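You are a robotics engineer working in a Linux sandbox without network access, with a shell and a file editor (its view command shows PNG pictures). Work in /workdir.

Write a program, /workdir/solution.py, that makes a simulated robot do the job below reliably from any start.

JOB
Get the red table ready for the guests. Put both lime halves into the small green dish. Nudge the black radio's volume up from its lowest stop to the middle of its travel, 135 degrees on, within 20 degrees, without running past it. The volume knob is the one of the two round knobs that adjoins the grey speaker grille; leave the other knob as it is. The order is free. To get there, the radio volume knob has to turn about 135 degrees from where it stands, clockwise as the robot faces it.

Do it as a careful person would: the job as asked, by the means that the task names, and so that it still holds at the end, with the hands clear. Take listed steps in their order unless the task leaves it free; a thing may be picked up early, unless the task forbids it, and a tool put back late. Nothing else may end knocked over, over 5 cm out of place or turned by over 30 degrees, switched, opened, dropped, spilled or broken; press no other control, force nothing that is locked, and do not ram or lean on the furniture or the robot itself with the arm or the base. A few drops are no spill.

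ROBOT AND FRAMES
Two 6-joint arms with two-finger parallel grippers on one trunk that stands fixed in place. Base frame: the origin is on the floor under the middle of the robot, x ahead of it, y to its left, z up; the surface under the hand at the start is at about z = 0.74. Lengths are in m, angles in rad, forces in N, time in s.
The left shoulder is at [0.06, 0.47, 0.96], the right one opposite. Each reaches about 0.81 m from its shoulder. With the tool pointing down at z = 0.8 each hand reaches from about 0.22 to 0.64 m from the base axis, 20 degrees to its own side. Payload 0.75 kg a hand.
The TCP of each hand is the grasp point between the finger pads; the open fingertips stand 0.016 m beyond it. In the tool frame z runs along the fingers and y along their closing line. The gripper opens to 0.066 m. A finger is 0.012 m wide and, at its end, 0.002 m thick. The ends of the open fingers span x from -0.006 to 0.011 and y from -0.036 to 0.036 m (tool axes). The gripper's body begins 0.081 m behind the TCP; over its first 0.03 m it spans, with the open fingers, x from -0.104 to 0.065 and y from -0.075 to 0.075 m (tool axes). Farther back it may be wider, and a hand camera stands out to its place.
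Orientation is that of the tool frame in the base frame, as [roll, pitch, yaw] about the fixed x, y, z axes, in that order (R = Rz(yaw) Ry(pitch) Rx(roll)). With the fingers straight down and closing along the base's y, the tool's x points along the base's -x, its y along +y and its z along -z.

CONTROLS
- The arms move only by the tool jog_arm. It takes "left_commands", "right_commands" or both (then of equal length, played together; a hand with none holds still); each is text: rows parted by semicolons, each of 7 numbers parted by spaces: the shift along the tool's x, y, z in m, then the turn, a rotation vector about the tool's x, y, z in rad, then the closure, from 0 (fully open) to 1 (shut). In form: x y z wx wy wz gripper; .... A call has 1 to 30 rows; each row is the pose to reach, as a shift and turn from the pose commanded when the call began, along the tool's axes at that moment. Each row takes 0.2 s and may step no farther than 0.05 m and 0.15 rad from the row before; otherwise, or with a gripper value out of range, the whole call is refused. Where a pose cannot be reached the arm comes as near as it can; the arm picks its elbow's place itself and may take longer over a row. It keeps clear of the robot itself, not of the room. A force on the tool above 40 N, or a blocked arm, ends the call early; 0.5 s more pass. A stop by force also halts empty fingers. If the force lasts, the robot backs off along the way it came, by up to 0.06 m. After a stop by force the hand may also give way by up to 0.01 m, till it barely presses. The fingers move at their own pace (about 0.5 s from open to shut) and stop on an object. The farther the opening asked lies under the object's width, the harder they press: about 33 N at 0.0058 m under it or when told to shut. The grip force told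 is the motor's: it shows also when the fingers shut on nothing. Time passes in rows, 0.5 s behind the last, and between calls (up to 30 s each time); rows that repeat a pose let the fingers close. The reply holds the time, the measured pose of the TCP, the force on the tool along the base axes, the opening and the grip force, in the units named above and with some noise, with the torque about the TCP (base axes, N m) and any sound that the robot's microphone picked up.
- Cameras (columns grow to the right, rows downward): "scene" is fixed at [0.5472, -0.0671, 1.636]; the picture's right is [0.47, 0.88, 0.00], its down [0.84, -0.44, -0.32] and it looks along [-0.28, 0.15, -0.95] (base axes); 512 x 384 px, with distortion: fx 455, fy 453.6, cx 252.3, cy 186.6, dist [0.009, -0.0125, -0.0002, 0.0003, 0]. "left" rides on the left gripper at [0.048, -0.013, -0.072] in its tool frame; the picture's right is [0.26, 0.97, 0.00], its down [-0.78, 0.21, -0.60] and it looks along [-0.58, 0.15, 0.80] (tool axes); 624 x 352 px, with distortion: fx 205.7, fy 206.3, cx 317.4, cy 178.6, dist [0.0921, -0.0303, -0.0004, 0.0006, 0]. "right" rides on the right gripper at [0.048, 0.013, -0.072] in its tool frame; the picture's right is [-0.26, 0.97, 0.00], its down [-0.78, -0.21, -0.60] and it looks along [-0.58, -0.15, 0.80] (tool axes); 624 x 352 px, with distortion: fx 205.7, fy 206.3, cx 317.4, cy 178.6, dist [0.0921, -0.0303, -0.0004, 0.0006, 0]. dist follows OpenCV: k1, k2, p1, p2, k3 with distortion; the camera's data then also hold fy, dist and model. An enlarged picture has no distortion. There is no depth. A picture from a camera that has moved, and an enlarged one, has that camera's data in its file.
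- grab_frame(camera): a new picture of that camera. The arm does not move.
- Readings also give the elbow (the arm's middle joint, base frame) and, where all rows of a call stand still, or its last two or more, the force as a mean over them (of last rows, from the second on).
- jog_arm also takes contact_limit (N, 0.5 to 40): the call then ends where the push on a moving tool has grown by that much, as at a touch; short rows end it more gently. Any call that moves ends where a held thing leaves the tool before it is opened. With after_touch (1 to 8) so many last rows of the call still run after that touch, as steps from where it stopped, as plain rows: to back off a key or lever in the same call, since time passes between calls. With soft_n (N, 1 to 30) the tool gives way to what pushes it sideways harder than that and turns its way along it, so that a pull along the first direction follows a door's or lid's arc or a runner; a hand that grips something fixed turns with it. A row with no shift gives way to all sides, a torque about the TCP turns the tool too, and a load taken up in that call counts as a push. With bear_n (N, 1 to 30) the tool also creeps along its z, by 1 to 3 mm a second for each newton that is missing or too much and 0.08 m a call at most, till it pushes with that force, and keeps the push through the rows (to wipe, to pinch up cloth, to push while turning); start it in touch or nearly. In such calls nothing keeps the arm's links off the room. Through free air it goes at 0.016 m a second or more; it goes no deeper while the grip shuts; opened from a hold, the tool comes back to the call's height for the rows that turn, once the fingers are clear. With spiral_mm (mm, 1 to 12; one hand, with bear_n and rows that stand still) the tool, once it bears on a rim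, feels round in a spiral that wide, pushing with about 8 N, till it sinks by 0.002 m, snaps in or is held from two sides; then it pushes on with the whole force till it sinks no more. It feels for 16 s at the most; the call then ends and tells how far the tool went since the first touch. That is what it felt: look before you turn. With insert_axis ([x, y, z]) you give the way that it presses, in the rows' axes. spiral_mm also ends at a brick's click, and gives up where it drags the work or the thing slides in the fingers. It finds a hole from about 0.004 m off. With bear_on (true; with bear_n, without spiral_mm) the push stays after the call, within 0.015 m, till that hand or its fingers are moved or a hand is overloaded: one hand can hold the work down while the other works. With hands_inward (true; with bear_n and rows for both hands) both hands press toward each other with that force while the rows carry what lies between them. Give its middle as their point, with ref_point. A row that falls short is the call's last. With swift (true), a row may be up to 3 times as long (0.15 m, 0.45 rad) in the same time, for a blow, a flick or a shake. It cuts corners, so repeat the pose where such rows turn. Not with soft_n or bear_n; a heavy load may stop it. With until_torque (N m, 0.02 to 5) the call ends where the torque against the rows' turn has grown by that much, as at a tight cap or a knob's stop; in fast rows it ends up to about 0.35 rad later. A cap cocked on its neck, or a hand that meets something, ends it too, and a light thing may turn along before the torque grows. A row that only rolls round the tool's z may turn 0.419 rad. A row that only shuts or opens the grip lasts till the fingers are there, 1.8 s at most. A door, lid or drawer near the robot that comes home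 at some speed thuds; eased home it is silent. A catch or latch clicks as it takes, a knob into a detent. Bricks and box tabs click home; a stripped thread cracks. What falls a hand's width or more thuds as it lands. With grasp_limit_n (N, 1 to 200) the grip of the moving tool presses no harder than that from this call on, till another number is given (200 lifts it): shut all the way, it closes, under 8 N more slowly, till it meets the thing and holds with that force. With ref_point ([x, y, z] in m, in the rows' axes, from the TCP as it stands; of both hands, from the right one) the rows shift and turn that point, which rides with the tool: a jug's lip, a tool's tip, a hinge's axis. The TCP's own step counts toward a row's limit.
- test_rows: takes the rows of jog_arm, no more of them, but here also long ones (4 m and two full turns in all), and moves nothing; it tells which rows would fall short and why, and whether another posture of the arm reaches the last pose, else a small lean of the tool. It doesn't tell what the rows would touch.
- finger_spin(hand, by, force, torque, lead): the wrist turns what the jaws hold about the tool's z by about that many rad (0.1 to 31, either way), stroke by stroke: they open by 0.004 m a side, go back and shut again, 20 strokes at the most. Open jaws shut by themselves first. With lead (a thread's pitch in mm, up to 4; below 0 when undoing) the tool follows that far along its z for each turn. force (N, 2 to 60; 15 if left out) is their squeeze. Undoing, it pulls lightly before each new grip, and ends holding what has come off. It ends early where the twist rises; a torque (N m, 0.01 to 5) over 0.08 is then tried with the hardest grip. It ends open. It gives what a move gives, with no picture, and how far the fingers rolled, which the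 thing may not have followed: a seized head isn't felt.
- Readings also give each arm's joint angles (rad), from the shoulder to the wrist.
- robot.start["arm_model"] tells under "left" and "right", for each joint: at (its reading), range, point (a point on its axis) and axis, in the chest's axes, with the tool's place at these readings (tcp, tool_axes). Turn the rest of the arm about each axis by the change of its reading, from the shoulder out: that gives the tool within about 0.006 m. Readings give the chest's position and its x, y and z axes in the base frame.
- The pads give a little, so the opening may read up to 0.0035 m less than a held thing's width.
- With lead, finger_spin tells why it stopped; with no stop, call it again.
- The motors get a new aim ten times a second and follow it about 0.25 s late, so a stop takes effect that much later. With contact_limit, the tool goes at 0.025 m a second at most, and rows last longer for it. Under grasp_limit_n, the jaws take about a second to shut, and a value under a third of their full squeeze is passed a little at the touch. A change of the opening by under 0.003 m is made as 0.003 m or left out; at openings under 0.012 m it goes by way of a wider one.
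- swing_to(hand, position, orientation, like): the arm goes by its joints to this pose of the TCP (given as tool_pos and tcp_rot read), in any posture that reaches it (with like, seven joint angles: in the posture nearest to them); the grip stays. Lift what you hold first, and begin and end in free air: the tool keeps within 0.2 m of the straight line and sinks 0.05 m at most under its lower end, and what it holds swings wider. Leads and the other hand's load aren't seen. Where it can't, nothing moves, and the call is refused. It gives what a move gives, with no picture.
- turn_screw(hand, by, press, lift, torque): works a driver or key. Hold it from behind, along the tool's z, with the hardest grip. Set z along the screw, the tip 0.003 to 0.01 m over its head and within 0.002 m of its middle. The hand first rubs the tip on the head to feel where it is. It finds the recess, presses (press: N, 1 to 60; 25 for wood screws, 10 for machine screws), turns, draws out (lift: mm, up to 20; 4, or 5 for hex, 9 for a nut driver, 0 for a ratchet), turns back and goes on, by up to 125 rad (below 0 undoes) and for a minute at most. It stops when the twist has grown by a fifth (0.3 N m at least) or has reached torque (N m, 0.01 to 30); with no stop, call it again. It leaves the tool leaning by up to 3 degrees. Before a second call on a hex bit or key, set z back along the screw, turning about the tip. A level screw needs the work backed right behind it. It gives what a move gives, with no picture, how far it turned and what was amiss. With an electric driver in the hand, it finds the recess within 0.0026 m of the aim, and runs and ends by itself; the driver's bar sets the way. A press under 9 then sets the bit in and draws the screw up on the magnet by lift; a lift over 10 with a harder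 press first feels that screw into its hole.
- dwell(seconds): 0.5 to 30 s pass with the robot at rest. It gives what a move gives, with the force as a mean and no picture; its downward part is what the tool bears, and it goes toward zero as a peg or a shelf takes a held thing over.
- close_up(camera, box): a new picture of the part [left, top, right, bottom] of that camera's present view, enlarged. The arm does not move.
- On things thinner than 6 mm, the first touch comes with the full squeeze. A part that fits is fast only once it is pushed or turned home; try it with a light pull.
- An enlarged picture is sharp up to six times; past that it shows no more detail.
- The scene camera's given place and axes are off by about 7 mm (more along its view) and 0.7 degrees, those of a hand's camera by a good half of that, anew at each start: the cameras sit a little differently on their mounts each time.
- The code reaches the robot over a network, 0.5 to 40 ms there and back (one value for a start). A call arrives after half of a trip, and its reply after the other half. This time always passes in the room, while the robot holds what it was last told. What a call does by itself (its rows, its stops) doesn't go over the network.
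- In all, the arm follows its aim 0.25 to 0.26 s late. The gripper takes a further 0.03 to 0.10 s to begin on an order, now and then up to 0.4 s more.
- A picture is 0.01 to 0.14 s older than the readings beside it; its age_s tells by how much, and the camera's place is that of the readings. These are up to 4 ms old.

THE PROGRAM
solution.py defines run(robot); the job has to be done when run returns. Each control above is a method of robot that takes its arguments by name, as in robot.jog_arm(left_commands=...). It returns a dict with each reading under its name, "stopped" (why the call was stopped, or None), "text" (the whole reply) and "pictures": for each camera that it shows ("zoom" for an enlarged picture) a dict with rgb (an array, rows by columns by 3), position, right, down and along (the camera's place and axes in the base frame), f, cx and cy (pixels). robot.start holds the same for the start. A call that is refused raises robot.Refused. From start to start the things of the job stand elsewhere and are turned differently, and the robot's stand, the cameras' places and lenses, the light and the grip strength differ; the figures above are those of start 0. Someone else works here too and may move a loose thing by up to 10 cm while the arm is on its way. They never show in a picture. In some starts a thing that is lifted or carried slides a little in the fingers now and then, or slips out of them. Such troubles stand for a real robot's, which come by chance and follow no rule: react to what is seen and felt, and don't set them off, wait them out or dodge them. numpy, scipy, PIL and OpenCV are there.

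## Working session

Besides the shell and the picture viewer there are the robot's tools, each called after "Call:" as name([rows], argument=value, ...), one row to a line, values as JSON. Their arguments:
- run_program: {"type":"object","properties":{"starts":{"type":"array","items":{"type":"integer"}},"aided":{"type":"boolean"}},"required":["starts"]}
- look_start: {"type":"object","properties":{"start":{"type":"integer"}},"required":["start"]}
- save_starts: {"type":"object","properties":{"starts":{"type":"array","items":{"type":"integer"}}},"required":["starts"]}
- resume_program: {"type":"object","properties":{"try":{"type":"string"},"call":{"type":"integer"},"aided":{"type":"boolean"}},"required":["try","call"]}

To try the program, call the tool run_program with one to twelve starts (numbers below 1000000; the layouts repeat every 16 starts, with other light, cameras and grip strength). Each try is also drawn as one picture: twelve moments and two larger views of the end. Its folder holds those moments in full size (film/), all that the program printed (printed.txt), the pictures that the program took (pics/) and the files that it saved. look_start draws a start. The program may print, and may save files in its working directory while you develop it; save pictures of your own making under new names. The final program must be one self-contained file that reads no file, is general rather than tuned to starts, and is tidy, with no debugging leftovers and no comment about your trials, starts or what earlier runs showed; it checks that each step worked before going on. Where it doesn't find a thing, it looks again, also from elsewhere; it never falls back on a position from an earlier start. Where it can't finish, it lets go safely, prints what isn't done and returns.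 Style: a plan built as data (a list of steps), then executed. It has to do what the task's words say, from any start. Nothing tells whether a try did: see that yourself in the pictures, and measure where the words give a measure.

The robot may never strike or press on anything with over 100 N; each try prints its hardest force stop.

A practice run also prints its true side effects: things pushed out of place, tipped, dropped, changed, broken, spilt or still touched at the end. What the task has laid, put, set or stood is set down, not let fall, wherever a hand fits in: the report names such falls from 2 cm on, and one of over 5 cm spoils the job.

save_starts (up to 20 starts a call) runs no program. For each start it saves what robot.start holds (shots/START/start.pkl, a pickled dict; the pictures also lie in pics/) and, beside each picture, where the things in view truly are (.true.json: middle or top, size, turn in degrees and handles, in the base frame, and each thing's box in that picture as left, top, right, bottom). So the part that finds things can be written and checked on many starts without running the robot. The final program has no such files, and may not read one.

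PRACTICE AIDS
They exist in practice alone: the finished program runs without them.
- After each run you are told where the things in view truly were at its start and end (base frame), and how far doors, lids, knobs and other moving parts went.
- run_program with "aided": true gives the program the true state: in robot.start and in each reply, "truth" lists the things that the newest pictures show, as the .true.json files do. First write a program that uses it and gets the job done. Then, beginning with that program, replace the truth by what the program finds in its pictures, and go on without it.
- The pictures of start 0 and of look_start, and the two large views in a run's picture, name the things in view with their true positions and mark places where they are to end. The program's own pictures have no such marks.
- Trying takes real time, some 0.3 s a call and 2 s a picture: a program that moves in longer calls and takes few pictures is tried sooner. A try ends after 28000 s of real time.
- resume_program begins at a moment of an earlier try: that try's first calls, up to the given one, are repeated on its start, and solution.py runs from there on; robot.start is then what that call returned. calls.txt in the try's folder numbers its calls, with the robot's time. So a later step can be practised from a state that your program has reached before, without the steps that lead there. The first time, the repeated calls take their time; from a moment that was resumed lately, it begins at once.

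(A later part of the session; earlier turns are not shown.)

```bash
cd /workdir; sed -n 1,420p dev/p4_job.py
```

```text
# --------------------------------------------------------------------- job

class Job:
    """The actions and the checks from which the plan is built."""

    def __init__(self, robot):
        self.robot = robot
        self.arms = {hand: Arm(robot, hand) for hand in ("left", "right")}
        self.scene = Camera(robot.start["pictures"]["scene"])
        self.room = Room()
        self.scene_error = None
        self.surveyed, self.in_dish = False, 0
        self.knob = self.knob_zero = self.knob_turned = None
        self.knob_force = KNOB_FORCE
        self.missed = []

    # ------------------------------------------------------------- moving

    def travel(self, arm, goal, axes, spare=None, step=0.035, **options):
        for last_try in (False, False, True):
            try:
                return arm.follow(self.room.route(arm, goal, axes, spare, **options), step)
            except Stopped:
                if last_try or arm.load is not None and not self.holds(arm):
                    raise

    def is_parked(self, arm):
        return np.linalg.norm(arm.p - PARK * [1, arm.side, 1]) < 0.04

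    def park(self, arm):
        if self.is_parked(arm):
            return
        if self.room.radio is None and arm.p[2] < 1.01:
            arm.move(np.r_[arm.p[:2] - [0.02, 0], PARK[2]], arm.r)
        self.travel(arm, PARK * [1, arm.side, 1], tool_axes())

    def hands_clear(self):
        return all(self.is_parked(arm) and arm.load is None for arm in self.arms.values())

    def clear_hands(self):
        for arm in self.arms.values():
            self.let_go(arm)
            self.park(arm)

    def let_go(self, arm):
        """Sets down what the hand holds, opens it and draws it back from the table."""
        if arm.load is not None:
            arm.grip(0, LIME_FORCE)
        if self.holds(arm):
            self.set_down(arm, arm.load.home, arm.load.home_axes)
        arm.load = None
        if arm.closure == 1 and arm.width > 0.01:
            arm.grip(arm.width + 0.01)
        if arm.p[2] < TABLE + 0.09:
            arm.move(arm.p - 0.06 * arm.r[:, 2], arm.r, step=0.02)
        if arm.closure > 0:
            arm.grip(OPEN)

    # ------------------------------------------------------------- looking

    def calibrated(self, hand):
        return self.arms[hand].mount is not None

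    def calibrate(self, hand):
        """Finds the hand camera's place from the fingertips, until two views agree."""
        arm, found = self.arms[hand], []
        self.park(self.arms["left" if hand == "right" else "right"])
        for x, y, yaw in ((0.30, 0.06, 0), (0.28, 0.09, -20), (0.27, 0.05, 25), (0.32, 0.12, -40),
                          (0.26, 0.12, 50), (0.30, 0.18, -70)):
            self.travel(arm, np.array([x, arm.side * y, 0.98]), tool_axes(arm.side * yaw, -10))
            error = mount_error(arm.look(arm.p + TIP_LENGTH * arm.r[:, 2], 0.03), arm.p, arm.r, arm.width)
            if error is None:
                continue
            for other in found:
                if np.linalg.norm(error - other) < 0.0015:
                    arm.mount = (error + other) / 2
                    return
            found.append(error)
        raise Trouble(f"the {hand} camera does not show the fingertips clearly")

    def radio_known(self):
        return self.room.radio is not None

    def look_for_radio(self):
        arm = self.arms["right"]
        self.park(self.arms["left"])
        for place, yaw, tilt in (((0.29, -0.14, 0.93), 0, 50), ((0.27, -0.18, 0.96), 0, 42),
                                 ((0.29, -0.06, 0.94), 10, 50), ((0.28, -0.26, 0.95), 0, 46),
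                                 ((0.26, -0.12, 1.00), 0, 32)):
            self.travel(arm, np.array(place), tool_axes(yaw, tilt))
            ahead = arm.p + rot([0, 0, np.radians(yaw)]) @ [0.23, 0.02, -0.12]
            for radius in (0.18, 0.5):
                camera = arm.look(ahead, radius)
                radio = find_radio(camera)
                if radio is not None:
                    self.knob = radio[:2]
                    upright = rot(np.cross(radio[1][:, 2], UP))
                    knob = camera.position + upright @ (radio[0] - camera.position)
                    self.room.radio = (np.r_[knob[:2], TABLE + KNOB_HEIGHT], upright @ radio[1])
                    return
        raise Trouble("the radio is not to be seen")

    def look_from_above(self):
        """A new scene picture, lined up with the hands by the radio's place."""
        self.scene = Camera(self.robot.grab_frame(camera="scene")["pictures"]["scene"])
        if self.scene_error is None:
            radio = self.room.radio and radio_from_above(self.scene, *self.room.radio)
            self.scene_error = radio[0] - self.room.radio[0] if radio else np.zeros(3)
        self.scene.position -= self.scene_error
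        self.room.bare = (self.scene, redness(self.scene))

    def scene_look(self, point, radius):
        camera = zoom(self.robot, "scene", self.scene, point, radius)
        camera.position = self.scene.position
        return camera

    def take_stock(self, camera, look, spread):
        """Lists the dish and the loose halves that a wide picture shows, each confirmed
        from near; returns how many halves show in the dish."""
        middle, count = np.array([0.45, 0.0, TABLE]), 0
        rough = find_dish(camera, middle + DISH_HEIGHT * UP, 0.42, spread, 0.35)
        if rough is not None:
            near = look(rough[0], 0.07)
            dish = find_dish(near, rough[0], 0.07, spread)
            if dish is not None:
                count = limes_in_dish(near, dish[0])
                if self.room.dish is None:
                    self.room.dish = np.r_[dish[0][:2], TABLE + DISH_HEIGHT]
                    floor = dish[0] - (DISH_HEIGHT - DISH_WALL[1][0]) * UP
                    for lime, _ in find_limes(near, floor, 0.03, 0.0003, 0.4)[:count and 1]:
                        self.room.lying = lime.foot - floor
        for rough, _ in find_limes(camera, middle, 0.42, spread, 0.3, ANY_LEAN):
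            spot = rough.foot
            known = [(lime.foot, 0.035) for lime in self.room.limes] + [(self.room.dish, 0.045)]
            if abs(spot[2] - TABLE) < 0.035 and all(
                    thing is None or np.linalg.norm((spot - thing)[:2]) > size for thing, size in known):
                for lime, _ in find_limes(look(spot, 0.05), spot, 0.035, spread, 0.65, ANY_LEAN)[:1]:
                    self.room.limes.append(Half(np.r_[lime.foot[:2], TABLE], lime.lean))
        return count

    def survey(self):
        """Finds the dish and both halves afresh: from above, then if need be with the hands.

        One half in the dish can hide the other, so those let go of in it count
        as long as it shows lime and they are seen nowhere else.
        """
        self.clear_hands()
        self.room.dish, self.room.limes = None, []
        self.look_from_above()
        count = self.take_stock(self.scene, self.scene_look, 0.002)
        for hand, place in (("left", (0.33, 0.14, 0.98)), ("right", (0.32, -0.12, 0.98)),
                            ("left", (0.43, 0.18, 0.98)), ("left", (0.25, 0.12, 0.98))):
            if self.room.dish is not None and (count and max(count, self.in_dish)) + len(self.room.limes) >= 2:
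                break
            arm = self.arms[hand]
            self.travel(arm, np.array(place), tool_axes(0, -12))
            count = max(count, self.take_stock(arm.look(arm.p - 0.2 * UP, 1.0), arm.look, 0.015))
            self.park(arm)
        self.in_dish = min(count and max(count, self.in_dish), max(2 - len(self.room.limes), 0))
        self.surveyed = True

    # --------------------------------------------------------------- limes

    def dish_holds(self, count):
        if not self.surveyed:
            self.survey()
        return self.in_dish >= count

    def holds(self, arm):
        return arm.load is not None and arm.width > 0.027

    def add_lime(self, count):
        """Brings one more half into the dish, or within reach of the hand that can."""
        self.surveyed = False
        if self.room.dish is None or not self.room.limes:
            raise Trouble("the dish is not to be seen" if self.room.dish is None else "a half is not to be seen")
        puts = {arm: self.dish_stances(arm) for arm in self.arms.values()}
        options = []
        for lime, arm in product(self.room.limes, self.arms.values()):
            for tilt, (merit, yaw) in self.room.stances(arm, lime.foot, OPEN, lime).items():
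                put = best_put(puts[arm], tilt)
                merit += put[0] if put else -0.06
                merit -= 0.02 * (lime.lean is not None) + 0.01 * self.missed.count(tilt)
                options.append((merit, arm, lime, yaw, tilt))
        if not options or not any(puts.values()):
            raise Trouble("a half or the dish is out of reach")
        _, arm, lime, yaw, tilt = max(options, key=lambda option: option[0])
        try:
            self.pick(arm, lime, yaw, tilt)
        except Missed:
            self.missed.append(tilt)
            raise
        if best_put(puts[arm], arm.load.tilt):
            self.put_in_dish(arm)
        else:
            self.hand_over(arm)

    def see_lime(self, arm, guess, radius, leans=None):
        camera = arm.look(guess.frame()[0], radius)
        found = find_limes(camera, guess.foot, radius, 0.03, leans=leans or (guess.lean,))
        if not found or np.linalg.norm((found[0][0].foot - guess.foot)[:2]) > 0.04:
            raise Trouble("the half is no longer where it was seen")
        return found[0][0]

    def grasp_point(self, lime, axes, back=0.0):
        """The TCP's place for a grip on the cut face's rim, drawn back along the fingers."""
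        if lime.lean is not None:
            return lime.frame()[0] - (TIP_LENGTH - 0.009 + back) * axes[:, 2]
        lead = -0.008 * axes[2, 0]
        height = 0.002 + (TIP_HALF_WIDTH - abs(lead)) * abs(axes[2, 0]) - 0.001 * min(len(self.missed) // 2, 2)
        return lime.foot + height * UP - axes @ [lead, 0, TIP_LENGTH + back]

    def come_to_lime(self, arm, listed, yaw, tilt):
        """Brings the open hand over the half, turned to suit how it is seen to lie from there."""
        for _ in range(2):
            axes = tool_axes(yaw, tilt)
            self.travel(arm, self.grasp_point(listed, axes, 0.125), axes)
            arm.move(self.grasp_point(listed, axes, 0.105), axes)
            lime = self.see_lime(arm, listed, 0.06, ANY_LEAN)
            if abs(unit(lime.frame()[1][:, 2]) @ axes[:, 1]) < 0.25:
                break
            listed.lean = lime.lean
            stances = self.room.stances(arm, listed.foot, OPEN, listed)
            if not stances:
                raise Trouble("the half cannot be taken as it lies")
            (_, yaw), tilt = max((stance, lean) for lean, stance in stances.items())
        return lime, axes

    def pick(self, arm, listed, yaw, tilt):
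        lime, axes = self.come_to_lime(arm, listed, yaw, tilt)
        first = (arm.p, lime.foot)
        arm.move(self.grasp_point(lime, axes, 0.045), axes, step=0.02)
        lime = self.see_lime(arm, lime, 0.045)
        lime.foot = arm.p + arm.learn_twist(first, (arm.p, lime.foot)) @ (lime.foot - arm.p)
        for _ in range(3):
            arm.move(self.grasp_point(lime, axes, 0.024), axes, step=0.012, within=0.003)
            lime = self.see_lime(arm, lime, 0.04)
            arm.follow([(self.grasp_point(lime, axes), axes)], step=0.008, free=False)
            lime = self.see_lime(arm, lime, 0.035)
            off = arm.r.T @ (self.grasp_point(lime, axes) - arm.p)
            if np.all(np.abs(off) < [0.003, 0.006, 0.003]):
                break
        if np.any(np.abs(off) > [0.005, 0.008, 0.005]):
            raise Missed("the fingers do not come down around the half")
        hold = arm.r.T @ (lime.foot - arm.p) * [1, 0, 1]
        arm.grip(0, LIME_FORCE)
        for _ in range(3):
            if arm.width < 2 * LIME_RADIUS + 0.002:
                break
            arm.follow([(arm.p + 0.002 * UP, axes)], free=False)
            arm.grip(0, LIME_FORCE)
        home = arm.p + arm.r @ hold
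        arm.load = Load(hold, lime.surface() @ arm.r, lime.lean is None, home, axes, home - listed.foot)
        self.room.limes.remove(listed)
        if self.holds(arm):
            arm.follow([(arm.p + 0.014 * UP, axes)], step=0.007)
        if not self.holds(arm):
            raise Missed("the half slid out of the fingers")
        self.missed.clear()

    def carry(self, arm, spot, axes, spare=None):
        """Brings the held half's foot to spot, a little higher than the dish's rim."""
        rise = spot[2] - (arm.p + arm.r @ arm.load.place)[2]
        if rise > 0.004:
            arm.move(arm.p + rise * UP, arm.r, step=0.015, within=0.004)
        goal = spot - axes @ arm.load.place
        self.travel(arm, goal, axes, spare, step=0.025, lifts=(0.0, 0.03))
        if not self.holds(arm):
            raise Trouble("the half slipped out of the fingers")

    def lower(self, arm, spot, axes):
        arm.follow([(spot - axes @ arm.load.place, axes)], step=0.008, free=False)

    def release(self, arm, axes):
        """Opens just clear of the half and draws back."""
        arm.load = None
        arm.grip(RELEASE)
        arm.move(arm.p + 0.07 * unit(UP - axes[:, 2]), axes, step=0.015)
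        arm.grip(OPEN)

    def set_down(self, arm, spot, axes):
        self.carry(arm, spot + (DISH_HEIGHT + 0.012) * UP, axes)
        self.lower(arm, spot + 0.002 * UP, axes)
        self.release(arm, axes)

    def dish_stances(self, arm):
        return self.room.stances(arm, self.room.dish - 0.03 * UP, RELEASE, self.room.dish)

    def come_to_dish(self, arm):
        """Carries the half to where the hand camera sees the dish from near."""
        shift = arm.load.shift
        for _ in range(3):
            put = best_put(self.dish_stances(arm), arm.load.tilt)
            if put is None:
                raise Trouble("the dish is out of this hand's reach")
            guess, axes = self.room.dish + shift, tool_axes(*put[1:])
            short = 0.08 * axes[:, 2] * [1, 1, 0] * (put[2] > 0)
            self.carry(arm, guess - short + 0.013 * UP, axes, self.room.dish)
            camera = arm.look(guess, 0.075)
            dish = find_dish(camera, guess, 0.08, 0.03, 0.4)
            if dish is not None and np.linalg.norm((dish[0] - guess)[:2]) < 0.03:
                return camera, dish[0], axes
            dish = dish or find_dish(arm.look(guess, 0.2), guess, 0.17, 0.01, 0.35)
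            if dish is None:
                raise Trouble("the dish is no longer where it was seen")
            self.room.dish = np.r_[(dish[0] - shift)[:2], self.room.dish[2]]
        raise Trouble("the dish does not stay in its place")

    def see_dish_below(self, arm, rim):
        dish = find_dish(arm.look(rim, 0.065), rim, 0.06, 0.02, 0.25)
        if dish is None or np.linalg.norm(dish[0] - rim) > 0.012:
            raise Trouble("the dish is no longer under the hand")
        if not self.holds(arm):
            raise Trouble("the half slipped out of the fingers")
        return dish[0]

    def put_in_dish(self, arm):
        load = arm.load
        camera, rim, axes = self.come_to_dish(arm)
        foot = rim - DISH_HEIGHT * UP
        expected = arm.p + arm.r @ load.place
        for lime, _ in find_limes(camera, expected, 0.03, 0.004)[:load.flat]:
            if np.linalg.norm(lime.foot - expected) < 0.012:
                load.place = arm.r.T @ (lime.foot - arm.p)
        spot = resting_place(axes, load, self.room.lying if self.in_dish else None)
        arm.move(np.r_[(foot + spot)[:2], arm.p[2] + (axes @ load.place)[2] - 0.003] - axes @ load.place,
                 axes, step=0.012, within=0.002)
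        rim = self.see_dish_below(arm, rim)
        self.lower(arm, rim - (DISH_HEIGHT - 0.002) * UP + spot, axes)
        self.see_dish_below(arm, rim)
        self.in_dish += 1
        self.release(arm, axes)

    def hand_over(self, arm):
        """Sets the half down on bare table that both hands reach."""
        other = self.arms["left" if arm.hand == "right" else "right"]
        options = []
        for x, y in product((0.28, 0.32, 0.36, 0.40), (-0.04, 0.0, 0.04)):
            spot = np.array([x, y, TABLE])
            mine = self.room.stances(arm, spot, OPEN).get(arm.load.tilt)
            theirs = self.room.stances(other, spot, OPEN)
            if mine and theirs:
                clutter = self.room.cluttered(np.vstack([spot + ring(16) * size for size in (0.01, 0.025)]))
                options.append((min(mine[0], max(theirs.values())[0]) - 0.05 * clutter, x, y, mine[1]))
        if not options:
            raise Trouble("there is no free place between the hands")
        _, x, y, yaw = max(options)
        self.set_down(arm, np.array([x, y, TABLE]) + arm.load.shift, tool_axes(yaw, arm.load.tilt))

    # --------------------------------------------------------------- radio

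    def volume_set(self):
        return self.knob_turned is not None and abs(self.knob_turned - VOLUME_TURN) < 10

    def knob_pose(self, back, roll):
        """The hand leans down toward the knob, as its body would not clear the table if level."""
        knob, frame = self.knob
        axes = frame @ tool_axes(0, 62, roll)
        return knob + 0.004 * frame[:, 0] - (TIP_LENGTH - 0.0035 + back) * axes[:, 2], axes

    def see_knob(self, arm, radius, turn_spread=0.01):
        knob, frame = self.knob
        camera = arm.look(knob + 0.3 * (radius - 0.03) * frame[:, 1], radius)
        knob, frame, seen = fit_panel(camera, knob, frame, 0.02, turn_spread,
                                      (0.25 * radius, 0.007, 0.004, 0.002))
        if seen[0] < 0.6 or seen[1] < 0.2 and seen[2] < 0.15:
            raise Trouble("the volume knob is no longer where it was seen")
        self.knob = (knob, frame)
        return camera

    def read_volume(self, arm, roll):
        """Looks at the pointer from just before the knob and notes how far it has come."""
        self.knob_turned = None
        for back, extra in ((0.022, 0), (0.035, -12), (0.05, 12)):
            arm.move(*self.knob_pose(back, roll + extra), step=0.025, within=0.004)
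            angle = pointer_angle(self.see_knob(arm, 0.04), *self.knob)
            if angle is not None:
                if self.knob_zero is None:
                    self.knob_zero = angle
                self.knob_turned = angle - self.knob_zero
                return
        raise Trouble("the knob's pointer cannot be read")

    def turn_knob(self, arm, roll, degrees):
        """One stroke: takes the knob by its sides, rolls the wrist, lets go and draws back."""
        for _ in range(3):
            arm.move(*self.knob_pose(0.016, roll), step=0.02, within=0.002)
            self.see_knob(arm, 0.037)
            arm.follow([self.knob_pose(0.0, roll)], step=0.006)
            self.see_knob(arm, 0.035)
            off = arm.r.T @ (self.knob_pose(0.0, roll)[0] - arm.p)
            if np.abs(off).max() < 0.002:
                break
        if np.abs(off).max() > 0.004:
            raise Trouble("the fingers do not come to the knob's sides")
        self.knob_turned = None
        arm.grip(0, self.knob_force)
        if not 0.021 < arm.width < 0.035:
            raise Trouble("the fingers did not get the knob")
        arm.follow([(arm.p, arm.r @ rot([0, 0, np.radians(degrees)]))], step=0.02, free=False)
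        arm.grip(0.040)
        arm.move(arm.p - 0.022 * arm.r[:, 2], arm.r, step=0.011)

    def set_volume(self):
        arm = self.arms["right"]
        self.surveyed = False
        self.look_for_radio()
        self.travel(arm, *self.knob_pose(0.13, 0))
        arm.move(*self.knob_pose(0.11, 0))
        self.see_knob(arm, 0.09, 0.05)
        first = (arm.p, self.knob[0])
        arm.move(*self.knob_pose(0.045, 0), step=0.02)
        self.see_knob(arm, 0.055, 0.02)
        turn = arm.learn_twist(first, (arm.p, self.knob[0]))
        self.knob = (arm.p + turn @ (self.knob[0] - arm.p), turn @ self.knob[1])
        arm.grip(0.040)
        highest = np.degrees(arm.chain.limits[5, 1] - arm.q[5]) - 12
        self.read_volume(arm, min(highest, 0))
```

```bash
cd /workdir; sed -n 420,520p dev/p4_job.py; cat dev/dbg.py; cat dev/load.py dev/show.py
```

```text
        self.read_volume(arm, min(highest, 0))
        for _ in range(8):
            if self.volume_set():
                break
            before = self.knob_turned
            missing = VOLUME_TURN - 2 - before
            degrees = missing / np.ceil(abs(missing) / 50)
            self.turn_knob(arm, min(highest - abs(degrees) / 2, 0) - degrees / 2, degrees)
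            self.read_volume(arm, min(highest, 0))
            if (self.knob_turned - before) / degrees < 0.65:
                self.knob_force = min(1.4 * self.knob_force, 30)
        arm.move(*self.knob_pose(0.10, min(highest, 0)))
        arm.grip(OPEN)


@dataclass
class Load:
    """A held half: its foot and surface in the tool frame, and how and where it was taken.

    shift is how far the hand found it from where the scene camera had.
    """

    place: np.ndarray
    surface: np.ndarray
    flat: bool
    home: np.ndarray
    home_axes: np.ndarray
    shift: np.ndarray

    @property
    def tilt(self):
        return int(round(np.degrees(np.arcsin(-self.home_axes[2, 0]))))


# -------------------------------------------------------------------- plan

@dataclass
class Step:
    """action is repeated, up to tries times, until done says that the goal holds."""

    goal: str
    action: callable
    done: callable
    arguments: tuple = ()
    tries: int = 2


PLAN = [
    Step("hands out of the way", Job.clear_hands, Job.hands_clear),
    Step("left camera aligned with its fingers", Job.calibrate, Job.calibrated, ("left",)),
    Step("right camera aligned with its fingers", Job.calibrate, Job.calibrated, ("right",)),
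    Step("radio found", Job.look_for_radio, Job.radio_known),
    Step("first lime half in the dish", Job.add_lime, Job.dish_holds, (1,), 10),
    Step("second lime half in the dish", Job.add_lime, Job.dish_holds, (2,), 10),
    Step("volume knob at the middle of its travel", Job.set_volume, Job.volume_set, (), 4),
    Step("both lime halves still in the dish", Job.add_lime, Job.dish_holds, (2,), 4),
    Step("hands clear", Job.clear_hands, Job.hands_clear, (), 3),
]


def execute(job, step):
    """Returns None when the step's goal holds, else what kept it from that."""
    reason = "the check still fails"
    for tries_left in range(step.tries, -1, -1):
        try:
            if step.done(job, *step.arguments):
                return None
            if tries_left:
                step.action(job, *step.arguments)
        except (Trouble, job.robot.Refused) as trouble:
            reason = str(trouble)
            print(f"{step.goal}: {reason}")
            try:
                job.clear_hands()
            except (Trouble, job.robot.Refused) as further:
                print(f"{step.goal}: {further}")
    return reason


def run(robot):
    job = Job(robot)
    for step in PLAN:
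        reason = execute(job, step)
        print(f"done: {step.goal}" if reason is None else f"NOT DONE: {step.goal} ({reason})")

import pickle
np.set_printoptions(precision=4, suppress=True, linewidth=200)
LOG = []; LAGS = []
_f = open('log.txt', 'w')
def say(*a):
    _print(' '.join(str(x) for x in a).replace('array', '').replace('np.float64', '').replace('  ', ' '), file=_f); _f.flush()
_print = print
def print(*a):
    say('##', *a)
    if not a[0].startswith('done'): _print(a[0].replace('the commanded pose is now the measured one', '').replace(' lime half in the dish', '').replace('arm stopped: stopped in row', '')[:90])
def keep(tag, cam, arm=None, **kw):
    e = dict(tag=tag, cam=dict(cam.__dict__), **kw)
    if arm is not None:
        e.update(hand=arm.hand, p=arm.p, r=arm.r, q=arm.q, width=arm.width, truth=arm.reply.get('truth'))
    LOG.append(e)
_follow = Arm.follow
def follow(self, poses, *a, **k):
    q0 = self.q
    try: _follow(self, poses, *a, **k)
    finally:
        path = None
        LAGS.append((self.hand, q0, self.q, self.aim - self.q, len(poses), k.get('free', True)))
        say(' mv', self.hand[0], self.reply['time'], len(poses), poses[-1][0].round(3), 'e', ((self.p - poses[-1][0]) * 1000).round(1), 'F', self.reply[self.hand + '_force'], 'w', self.width, self.reply['stopped'] or '', *[f'{k}:{v}' for k, v in self.reply.items() if 'short' in k or 'heard' in k])
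Arm.follow = follow
_grip = Arm.grip
def grip(self, *a, **k):
    _grip(self, *a, **k); say(' grip', self.hand[0], self.reply['time'], a, self.width, self.reply[self.hand + '_gripper_force'], self.reply.get('heard', ''))
Arm.grip = grip
_look = Arm.look
def look(self, point, radius):
    import sys
    c = _look(self, point, radius); keep(sys._getframe(1).f_code.co_name, c, self, at=point, radius=radius); return c
Arm.look = look
_sl = Job.scene_look
def sl(self, point, radius):
    c = _sl(self, point, radius); keep('scene', c, at=point, radius=radius); return c
Job.scene_look = sl
_lt = Arm.learn_twist
def lt(self, a, b):
    t = _lt(self, a, b); say(' twist', np.degrees(rotvec(t)).round(1), np.degrees(rotvec(self.twist)).round(1)); return t
Arm.learn_twist = lt
def _wrap(name, fmt=lambda r: r):
    f = globals()[name]
    def g(*a, **k):
        r = f(*a, **k); say(f' {name} #{len(LOG) - 1}', None if r is None else fmt(r)); return r
    globals()[name] = g
_wrap('find_limes', lambda r: [(p.foot, '' if p.lean is None else np.degrees(p.lean).round(), round(float(s), 2)) for p, s in r]); _wrap('find_dish', lambda r: (r[0], round(float(r[1]), 2))); _wrap('limes_in_dish'); _wrap('mount_error'); _wrap('resting_place')
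_wrap('pointer_angle', lambda r: round(r, 1)); _wrap('find_radio', lambda r: (r[0], np.degrees(rotvec(r[1])).round(1), r[2].round(2))); _wrap('fit_panel', lambda r: (r[0], np.degrees(rotvec(r[1])).round(1), r[2].round(2)))
_wrap('radio_from_above', lambda r: (r[0], np.degrees(rotvec(r[1])).round(1)))
_wrap('best_put') if 0 else None
_carry = Job.carry
def carry(self, arm, spot, axes, *a):
    say(' carry yaw', np.degrees(np.arctan2(-axes[0, 1], axes[1, 1])).round(), 'tilt', np.degrees(np.arcsin(-axes[2, 0])).round()); return _carry(self, arm, spot, axes, *a)
Job.carry = carry
def _wrapm(name):
    f = getattr(Job, name)
    def g(self, *a, **k):
        say('>', name, *[x.hand if isinstance(x, Arm) else x.foot if isinstance(x, Half) else x for x in a if np.ndim(x) < 2]); return f(self, *a, **k)
    setattr(Job, name, g)
for _n in ('pick', 'put_in_dish', 'hand_over', 'set_down', 'survey', 'turn_knob'): _wrapm(_n)
_run = run
def run(robot):
    try: _run(robot)
    finally:
        pickle.dump(LOG, open('log.pkl', 'wb')); pickle.dump(LAGS, open('lags.pkl', 'wb'))
import pickle,sys,glob,json
for f in sorted(glob.glob('/workdir/dev/p[0-9]_*.py')): exec(compile(open(f).read(),f,'exec'))
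np.set_printoptions(precision=4, suppress=True, linewidth=160)
sys.path.insert(0,'/workdir/dev')
from show import grid
def cam_of(e):
    c=Camera.__new__(Camera); c.__dict__.update(e['cam']); return c
def log(d): return pickle.load(open(f'/workdir/runs/{d}/log.pkl','rb'))
def dots(im,px,ok=None):
    im=im.copy()
    for i,p in enumerate(px):
        if np.abs(p).max()<5000: cv2.circle(im,(int(round(p[0])),int(round(p[1]))),1,(0,255,255) if ok is None or ok[i] else (255,0,255),-1)
    return im
import sys,pickle,numpy as np
from PIL import Image,ImageDraw
def grid(ims,cols,scale,out='/workdir/v.png'):
    W=max(i.shape[1] for _,i in ims);H=max(i.shape[0] for _,i in ims)
    w,h=int(W*scale),int(H*scale)
    M=Image.new('RGB',(w*cols,h*((len(ims)+cols-1)//cols)))
    for k,(t,i) in enumerate(ims):
        i=Image.fromarray(i); i=i.resize((int(i.width*scale),int(i.height*scale)),Image.LANCZOS)
        ImageDraw.Draw(i).text((2,2),t,fill=(255,255,0)); M.paste(i,(w*(k%cols),h*(k//cols)))
    M.save(out)
if __name__=='__main__':
    cols,scale,sel=int(sys.argv[1]),float(sys.argv[2]),sys.argv[3].split(',')
    ims=[]
    for d in sys.argv[4:]:
        L=pickle.load(open(d+'/log.pkl','rb'))
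        ims+=[(f"{d.split('_')[-1]} {i} {e['tag']}",e['cam']['rgb']) for i,e in enumerate(L) if 'all' in sel or e['tag'] in sel or str(i) in sel]
    grid(ims,cols,scale)
```

```bash
cd /workdir; cat dev/p2_vision.py
```

```text
# ------------------------------------------------------------------ vision

def sample(image, pixels):
    return map_coordinates(image, [pixels[..., 1], pixels[..., 0]], order=1, mode="nearest")


def blur(image, sigma):
    return cv2.GaussianBlur(image.astype(np.float32), (0, 0), sigma)


def greenness(rgb):
    """From -1 on the red table to 1 on green things, whatever the light."""
    red, green, _ = np.moveaxis(blur(rgb, 1.0), -1, 0)
    return (green - red) / (green + red + 20)


def yellowness(rgb):
    """Tells a lime's yellow-green from the dish's blue-green."""
    red, green, blue = np.moveaxis(blur(rgb, 1.0), -1, 0)
    return (red - blue) / (green + 20)


def brightness(rgb):
    return np.log(blur(rgb, 1.0).max(axis=-1) + 12)


def ring(count):
    angles = np.arange(count) * 2 * np.pi / count
    return np.column_stack([np.cos(angles), np.sin(angles), np.zeros(count)])


def find_edges(camera, image, points, outward, reach):
    """Near each outline point, the pixel where the image falls most steeply outward."""
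    pixels = camera.project(points)
    scale = camera.focal[0] / np.maximum((points - camera.position) @ camera.axes[:, 2], 0.02)
    tangent = camera.project(points + 1e-4 * outward[1]) - pixels
    normal = unit(tangent[:, ::-1] * [1, -1] + 1e-12)
    normal *= np.sign(np.sum(normal * (camera.project(points + 1e-4 * outward[0]) - pixels), 1))[:, None]
    span = max(3.0, reach * np.median(scale))
    offsets = np.arange(-span, span + 0.1, 0.5)
    line = pixels[:, None] + offsets[:, None] * normal[:, None]
    fall = sample(image, line - 1.5 * normal[:, None]) - sample(image, line + 1.5 * normal[:, None])
    best = fall.argmax(axis=1)
    rows = np.arange(len(points))
    edges = line[rows, best]
    seen = camera.inside(edges, 4) & (best > 0) & (best < len(offsets) - 1)
    return edges, normal, np.where(seen, fall[rows, best], 0.0), scale


def fit_outline(camera, image, outline, guess, spread, contrast, reaches, tolerance=0.0008):
    """Fits a model's outline to the edges of an image.

    outline(values) gives points, with their outward and tangent directions;
    spread tells how far each value may plausibly lie from guess. Returns the
    values and, for each point, whether an edge confirms it.
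    """
    values = np.array(guess, float)
    for reach in reaches:
        points, outward = outline(values)
        edges, normal, fall, scale = find_edges(camera, image, points, outward, reach)
        strong = fall > contrast
        if strong.sum() < 8:
            return values, np.zeros(len(points), bool)
        slack = np.maximum(0.15 * reach * scale, 0.6)

        def gaps(trial):
            return np.sum((camera.project(outline(trial)[0]) - edges) * normal, axis=1)

        def residuals(trial):
            gap = (gaps(trial) / slack)[strong]
            return np.r_[np.sign(gap) * np.sqrt(np.log1p(gap ** 2)), (trial - guess) / spread]

        values = least_squares(residuals, values, x_scale=spread, max_nfev=15).x
    return values, strong & (np.abs(gaps(values)) < np.maximum(tolerance * scale, 1.2))


def limeness(rgb):
    """High on lime, low on both the red table and the blue-green dish."""
    return np.minimum(2 * greenness(rgb) + 0.3, yellowness(rgb))


def round_spots(camera, image, middle, half, radius, contrast, count):
    """Likely centres of bright discs on the level of middle, best first."""
    pitch = radius / 16
    steps = np.arange(-half, half, pitch)
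    points = middle + np.stack(np.meshgrid(steps, steps, [0.0], indexing="ij"), -1)[:, :, 0]
    pixels = camera.project(points)
    view = blur(sample(image, pixels), 0.8)
    slope = np.array(np.gradient(view)) * camera.inside(pixels)
    slope /= np.hypot(*slope) + contrast / 3
    offsets = np.mgrid[-22:23, -22:23].astype(np.float32)
    distance = np.hypot(*offsets) + 1e-6
    votes = np.zeros_like(view)
    for size in (14.0, 15.5, 17.0, 18.5):
        band = np.exp(-0.5 * (distance - size) ** 2)
        kernels = -offsets / distance * band / band.sum()
        votes = np.maximum(votes, sum(cv2.filter2D(s.astype(np.float32), -1, k)
                                      for s, k in zip(slope, kernels)))
    peaks = np.argwhere((votes == cv2.dilate(votes, np.ones((13, 13)))) & (votes > 0.1))
    peaks = sorted(peaks, key=lambda peak: -votes[tuple(peak)])
    return [points[tuple(peak)] for peak in peaks[:count]]


ANY_LEAN = (None, np.array([0.05, 0.0]), *(0.9 * way[:2] for way in ring(8)))


def with_directions(points):
    tangent = unit(np.roll(points, -1, axis=0) - np.roll(points, 1, axis=0))
    return points, (unit(points - points.mean(axis=0)), tangent)


@dataclass(eq=False)
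class Half:
    """A lime half on the table: flat on its cut face, or tumbled and resting on its dome.

    foot is the point of the table under the cut face's centre; lean is None
    when it lies flat, else the turn about x and y away from face up.
    """

    foot: np.ndarray
    lean: np.ndarray = None

    def frame(self):
        """The cut face's centre, and the matrix that maps the unit half ball onto the half."""
        size = np.diag([LIME_RADIUS, LIME_RADIUS, LIME_HEIGHT])
        if self.lean is None:
            return self.foot, size
        shape = rot([*self.lean, 0]) @ DOWN @ size
        return self.foot + np.linalg.norm(shape[2]) * UP, shape

    def outline(self, eye):
        centre, shape = self.frame()
        view = np.linalg.solve(shape, eye - centre)
        across = unit(np.cross(view, [0.0, 1.0, 0.0]))
        points = ring(48)[:, :2] @ np.array([across, np.cross(unit(view), across)])
        points = view / (view @ view) + points * np.sqrt(max(1 - 1 / (view @ view), 0.01))
        points[:, 2] = np.maximum(points[:, 2], 0)
        return with_directions(centre + unit(points) @ shape.T)

    def surface(self):
        """Points all over the half, from its foot."""
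        centre, shape = self.frame()
        ball = [ring(24) * part + UP * rise * np.sqrt(1 - part ** 2)
                for part in (1.0, 0.7, 0.35) for rise in (0, 1)]
        return centre - self.foot + np.vstack(ball) @ shape.T


def disc_values(camera, image, centre, shape, parts=(0.45, 0.65, 0.85)):
    return sample(image, camera.project(centre + np.vstack([ring(24) * part for part in parts]) @ shape.T))


def fit_half(camera, image, half, depth_spread):
    """Refines a half; also gives the share of its outline that is seen."""
    flat = half.lean is None

    def build(values):
        return Half(values[:3], None if flat else values[3:])

    guess = half.foot if flat else np.r_[half.foot, half.lean]
    values, seen = fit_outline(camera, image, lambda trial: build(trial).outline(camera.position), guess,
                               [0.02, 0.02, depth_spread, 0.5, 0.5][:len(guess)], 0.06, (0.006, 0.004, 0.002))
    return build(values), seen.mean()


def rind_score(camera, pale, half):
    """Positive where a cut face that should be in view shows its pale ring."""
    centre, shape = half.frame()
    if half.lean is None or shape[:, 2] @ (camera.position - centre) > 0:
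        return 0.0
    rind, flesh = (np.median(disc_values(camera, pale, centre, shape, parts)) for parts in ([0.93], [0.5, 0.7]))
    return float(np.clip(rind - flesh - 0.1, -0.3, 0.4))


def find_limes(camera, middle, half, depth_spread, least=0.6, leans=(None,)):
    """Lime halves around middle as (half, merit), best first; leans are the poses to try."""
    image, green = limeness(camera.rgb), greenness(camera.rgb)
    pale = np.log(blur(camera.rgb.min(axis=-1), 0.8) + 15)
    level = 0.003 if leans[0] is None else LIME_HEIGHT
    found = []
    for spot in round_spots(camera, image, middle + level * UP, half, LIME_RADIUS, 0.1, 6):
        if np.percentile(disc_values(camera, image, spot, LIME_RADIUS * np.eye(3)), 70) < 0.15:
            continue
        fits = []
        for lean in leans:
            rise = 0.003 if lean is None else LIME_HEIGHT
            foot = spot + (camera.position - spot) * (rise - level) / (camera.position - spot)[2] - rise * UP
            lime, share = fit_half(camera, image, Half(foot, lean), depth_spread)
            colour = np.percentile(disc_values(camera, green, *lime.frame()), 70)
            if lean is None and colour > 0 and share >= least:
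                fits.append((lime, share + 0.2))
            elif lean is not None and colour > -0.08 and share >= least and np.linalg.norm(lime.lean) < 1.9:
                fits.append((lime, share + rind_score(camera, pale, lime)))
        found += sorted(fits, key=lambda fit: -fit[1])[:1]
    found.sort(key=lambda fit: -fit[1])
    return [fit for count, fit in enumerate(found)
            if all(np.linalg.norm(fit[0].foot - other.foot) > 0.02 for other, _ in found[:count])]


def find_dish(camera, middle, half, depth_spread, least=0.5):
    """The centre of the dish's rim and the share of the rim seen, or None."""
    image = greenness(camera.rgb)
    found = []
    for spot in round_spots(camera, image, middle, half, DISH_RADIUS, 0.1, 3):
        centre, seen = fit_outline(camera, image, lambda c: with_directions(c + ring(64) * DISH_RADIUS),
                                   spot, [0.03, 0.03, depth_spread], 0.12, (0.010, 0.005, 0.003), 0.0015)
        wall = sample(image, camera.project(centre + ring(64) * 0.85 * DISH_RADIUS))
        if seen.mean() >= least and np.median(wall[seen]) > 0.15:
            found.append((centre, seen.mean()))
    return max(found, key=lambda dish: dish[1], default=None)


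def limes_in_dish(camera, rim):
    """How many halves the lime colour within the rim makes up."""
    image = limeness(camera.rgb)
    steps = np.arange(-0.05, 0.05, 0.001)
    grid = np.stack(np.meshgrid(steps, steps, [0.0]), -1)[:, :, 0]
    pixels = camera.project(rim + grid - 0.025 * UP)
    within = np.linalg.norm(camera.on_level(pixels, rim[2]) - rim, axis=-1) < 0.9 * DISH_RADIUS
    wall = np.percentile(sample(image, camera.project(rim + ring(48) * 0.85 * DISH_RADIUS)), 40)
    mask = ((sample(image, pixels) > wall + 0.22) & within & camera.inside(pixels)).astype(np.uint8)
    mask = cv2.morphologyEx(mask, cv2.MORPH_OPEN, np.ones((4, 4)))
    patches = cv2.findContours(mask, cv2.RETR_EXTERNAL, cv2.CHAIN_APPROX_SIMPLE)[0]
    area = sum(cv2.contourArea(cv2.convexHull(patch)) for patch in patches) * 1e-6
    return int(np.searchsorted([0.4, 1.15], area / (np.pi * LIME_RADIUS ** 2)))


def mount_error(camera, position, axes, width):
    """How far the hand camera sits from its stated place, from the fingertips' corners."""
    shade = blur(camera.rgb.max(axis=-1), 0.8)
    rows, tips = [], []
    for side in (-1, 1):
        tip = position + axes @ [TIP_HALF_WIDTH, side * width / 2, TIP_LENGTH]
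        pixel = camera.project(tip)
        columns, lines = np.meshgrid(*map(np.arange, camera.size))
        scale = np.linalg.norm(camera.project(tip + 0.001 * axes[:, 1]) - pixel)
        window = np.hypot(columns - pixel[0], lines - pixel[1]) < 20 * scale
        if window.sum() < 500:
            return None
        dark, light = np.percentile(shade[window], [3, 60])
        mask = (window & (shade < dark + 0.38 * (light - dark))).astype(np.uint8)
        count, labels, stats, _ = cv2.connectedComponentsWithStats(
            cv2.morphologyEx(mask, cv2.MORPH_OPEN, np.ones((3, 3))))
        if count < 2:
            return None
        finger = np.argwhere(labels == 1 + stats[1:, cv2.CC_STAT_AREA].argmax())[:, ::-1]
        toward = unit(camera.project(tip + axes @ [0.002, -side * 0.001, 0]) - pixel)
        corner = finger[np.argsort(finger @ toward)[-4:]].mean(axis=0) + 1.5 * toward
        ray = camera.rays(corner)
        rows.append(np.eye(3) - np.outer(ray, ray))
        tips.append(rows[-1] @ (tip - camera.position))
    error = np.linalg.lstsq(np.vstack(rows), np.concatenate(tips), rcond=None)[0]
    misfit = np.linalg.norm(np.vstack(rows) @ error - np.concatenate(tips))
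    return axes.T @ error if misfit < 0.0012 and np.linalg.norm(error) < 0.018 else None


def panel_model():
    """Outlines of the volume knob, the other knob and the grille, in the radio's frame."""
    circle = ring(48)[:, [2, 0, 1]]
    points = [circle * KNOB_RADIUS, circle * KNOB_RADIUS - [0, KNOB_SPACING, 0]]
    tangents = [np.cross([1, 0, 0], circle)] * 2
    for corner, following in zip(GRILLE, np.roll(GRILLE, -1, axis=0)):
        points.append(corner + np.linspace(0.05, 0.95, 30)[:, None] * (following - corner))
        tangents.append(np.tile(unit(following - corner), (30, 1)))
    tangents = np.vstack(tangents)
    return np.vstack(points), np.cross(tangents, [1, 0, 0]), tangents


def fit_panel(camera, knob, axes, shift_spread, turn_spread, reaches):
    """Refines the radio's frame; also tells how much of each of its three outlines is seen."""
    points, outward, tangents = panel_model()

    def outline(values):
        turn = (rot(values[3:]) @ axes).T
        return values[:3] + points @ turn, (outward @ turn, tangents @ turn)

    values, seen = fit_outline(camera, brightness(camera.rgb), outline, np.r_[knob, 0, 0, 0],
                               np.repeat([shift_spread, turn_spread], 3), 0.12, reaches)
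    return values[:3], rot(values[3:]) @ axes, np.array([s.mean() for s in np.split(seen, [48, 96])])


def grey_quadrangles(camera):
    """Four-cornered grey patches on a darker ground."""
    grey = blur(camera.rgb.min(axis=-1), 1.5)
    found = []
    for level in np.geomspace(14, 170, 16):
        mask = cv2.morphologyEx((grey > level).astype(np.uint8), cv2.MORPH_OPEN, np.ones((5, 5)))
        for contour in cv2.findContours(mask, cv2.RETR_LIST, cv2.CHAIN_APPROX_SIMPLE)[0]:
            hull, area = cv2.convexHull(contour), cv2.contourArea(contour)
            if area < 1000 or area < 0.7 * cv2.contourArea(hull):
                continue
            corners = cv2.approxPolyDP(hull, 0.04 * cv2.arcLength(hull, True), True)[:, 0].astype(float)
            if len(corners) == 4 and all(np.abs(corners.mean(0) - f.mean(0)).max() > 1.5 for f in found):
                found.append(corners)
    return found


def find_radio(camera):
    """The radio's frame from its grille and the two knobs beside it, or None."""
    found = []
    for corners in grey_quadrangles(camera):
        rays = camera.rays(corners)
        way = unit(rays.mean(axis=0))
        if abs(way[2]) > 0.9:
            continue
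        left = unit(np.cross(UP, way))
        order = np.argsort(np.arctan2(rays @ np.cross(way, left), rays @ left))
        corners, rays = corners[order], rays[order]
        distance = np.linalg.norm(GRILLE[2] - GRILLE[0]) / np.linalg.norm(rays[2] - rays[0])
        start = camera.position + distance * way - GRILLE.mean(axis=0)

        def residuals(values):
            pixels = camera.project(values[:3] + GRILLE @ rot(values[3:]).T)
            return np.r_[(pixels - corners).ravel() / 2, values[3:] / [0.08, 0.08, 0.5]]

        fit = least_squares(residuals, np.r_[start, 0, 0, 0], x_scale=0.05, max_nfev=30)
        if fit.cost < 40 and abs(fit.x[2] - TABLE - KNOB_HEIGHT) < 0.07:
            knob, axes, seen = fit_panel(camera, fit.x[:3], rot(fit.x[3:]), 0.03, 0.1,
                                         (0.008, 0.005, 0.003))
            if seen.min() > 0.55:
                found.append((knob, axes, seen))
    return max(found, key=lambda radio: radio[2].sum(), default=None)


def redness(camera):
    """From 0 on things that are not red to 1 on the bare table."""
    red, green, _ = np.moveaxis(blur(camera.rgb, 0.8), -1, 0)
    return np.clip((red - green) / (0.75 * np.percentile(red - green, 90) + 5), 0, 1)


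def radio_from_above(camera, knob, axes):
    """The radio's frame near the given one, from its dark outline on the table, or None."""
    image, rounding = redness(camera), 0.015
    box = np.array(list(product(*zip(RADIO_DARK_BOX[0] + rounding, RADIO_DARK_BOX[1] - rounding))))
    steps = np.arange(-0.046, 0.047, 0.002)
    shifts = np.array(list(product(steps, steps, [0.0])))
    best = (0.33, None)
    for yaw in np.radians(np.arange(-6, 7, 2)):
        turned = rot(yaw * UP) @ axes
        corners = knob + box @ turned.T
        order = cv2.convexHull(camera.project(corners).astype(np.float32), returnPoints=False)[:, 0]
        points, normals = [], []
        for corner, following in zip(corners[order], corners[np.roll(order, -1)]):
            normal = np.cross(following - corner, unit(corner - camera.position))
            parts = np.linspace(0, 1, int(np.linalg.norm(normal) / 0.01) + 2)
            points.append(corner + parts[:, None] * (following - corner))
            normals += [unit(normal) * np.sign(normal @ (corner - corners.mean(axis=0)))] * len(parts)
        placed = shifts[:, None] + np.vstack(points)
        pixels = np.array([camera.project(placed + (rounding + side) * np.array(normals))
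                           for side in (0.009, 0.003, -0.003, -0.009)])
        seen = camera.inside(pixels).all(axis=0)
        step = np.tensordot([0.5, 0.5, -0.5, -0.5], sample(image, pixels), 1)
        score = (step * seen).sum(axis=1) / np.maximum(seen.sum(axis=1), 35)
        best = max(best, (score.max(), (knob + shifts[score.argmax()], turned)), key=lambda entry: entry[0])
    return best[1]


def pointer_angle(camera, knob, axes):
    """Degrees clockwise from upright of the pale line on a knob's face, or None."""
    image = np.log(blur(camera.rgb.min(axis=-1), 0.8) + 15)
    angles = np.arange(-90.0, 270.0)
    sine, cosine = np.sin(np.radians(angles)), np.cos(np.radians(angles))
    along = np.column_stack([0 * sine, -sine, cosine])[:, None] @ axes.T
    across = np.column_stack([0 * sine, cosine, sine])[:, None] @ axes.T
    line = knob - POINTER_RISE * axes[:, 0] + np.linspace(0.0050, 0.0095, 10)[:, None] * along

    def strip(offset):
        return sample(image, camera.project(line + offset * across))

    middle = (strip(-0.0006) + strip(0.0) + strip(0.0006)) / 3
    ridge = (middle - np.maximum(strip(-0.0020), strip(0.0020))).mean(axis=1)
    best = ridge.argmax()
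    near = np.abs(angles - angles[best]) < 25
    weights = np.maximum(ridge - 0.5 * ridge[best], 0) * near + 1e-12
    distinct = ridge[best] - max(ridge[~near].max(), 0) > 0.12
    return float(weights @ angles / weights.sum()) if distinct else None
```

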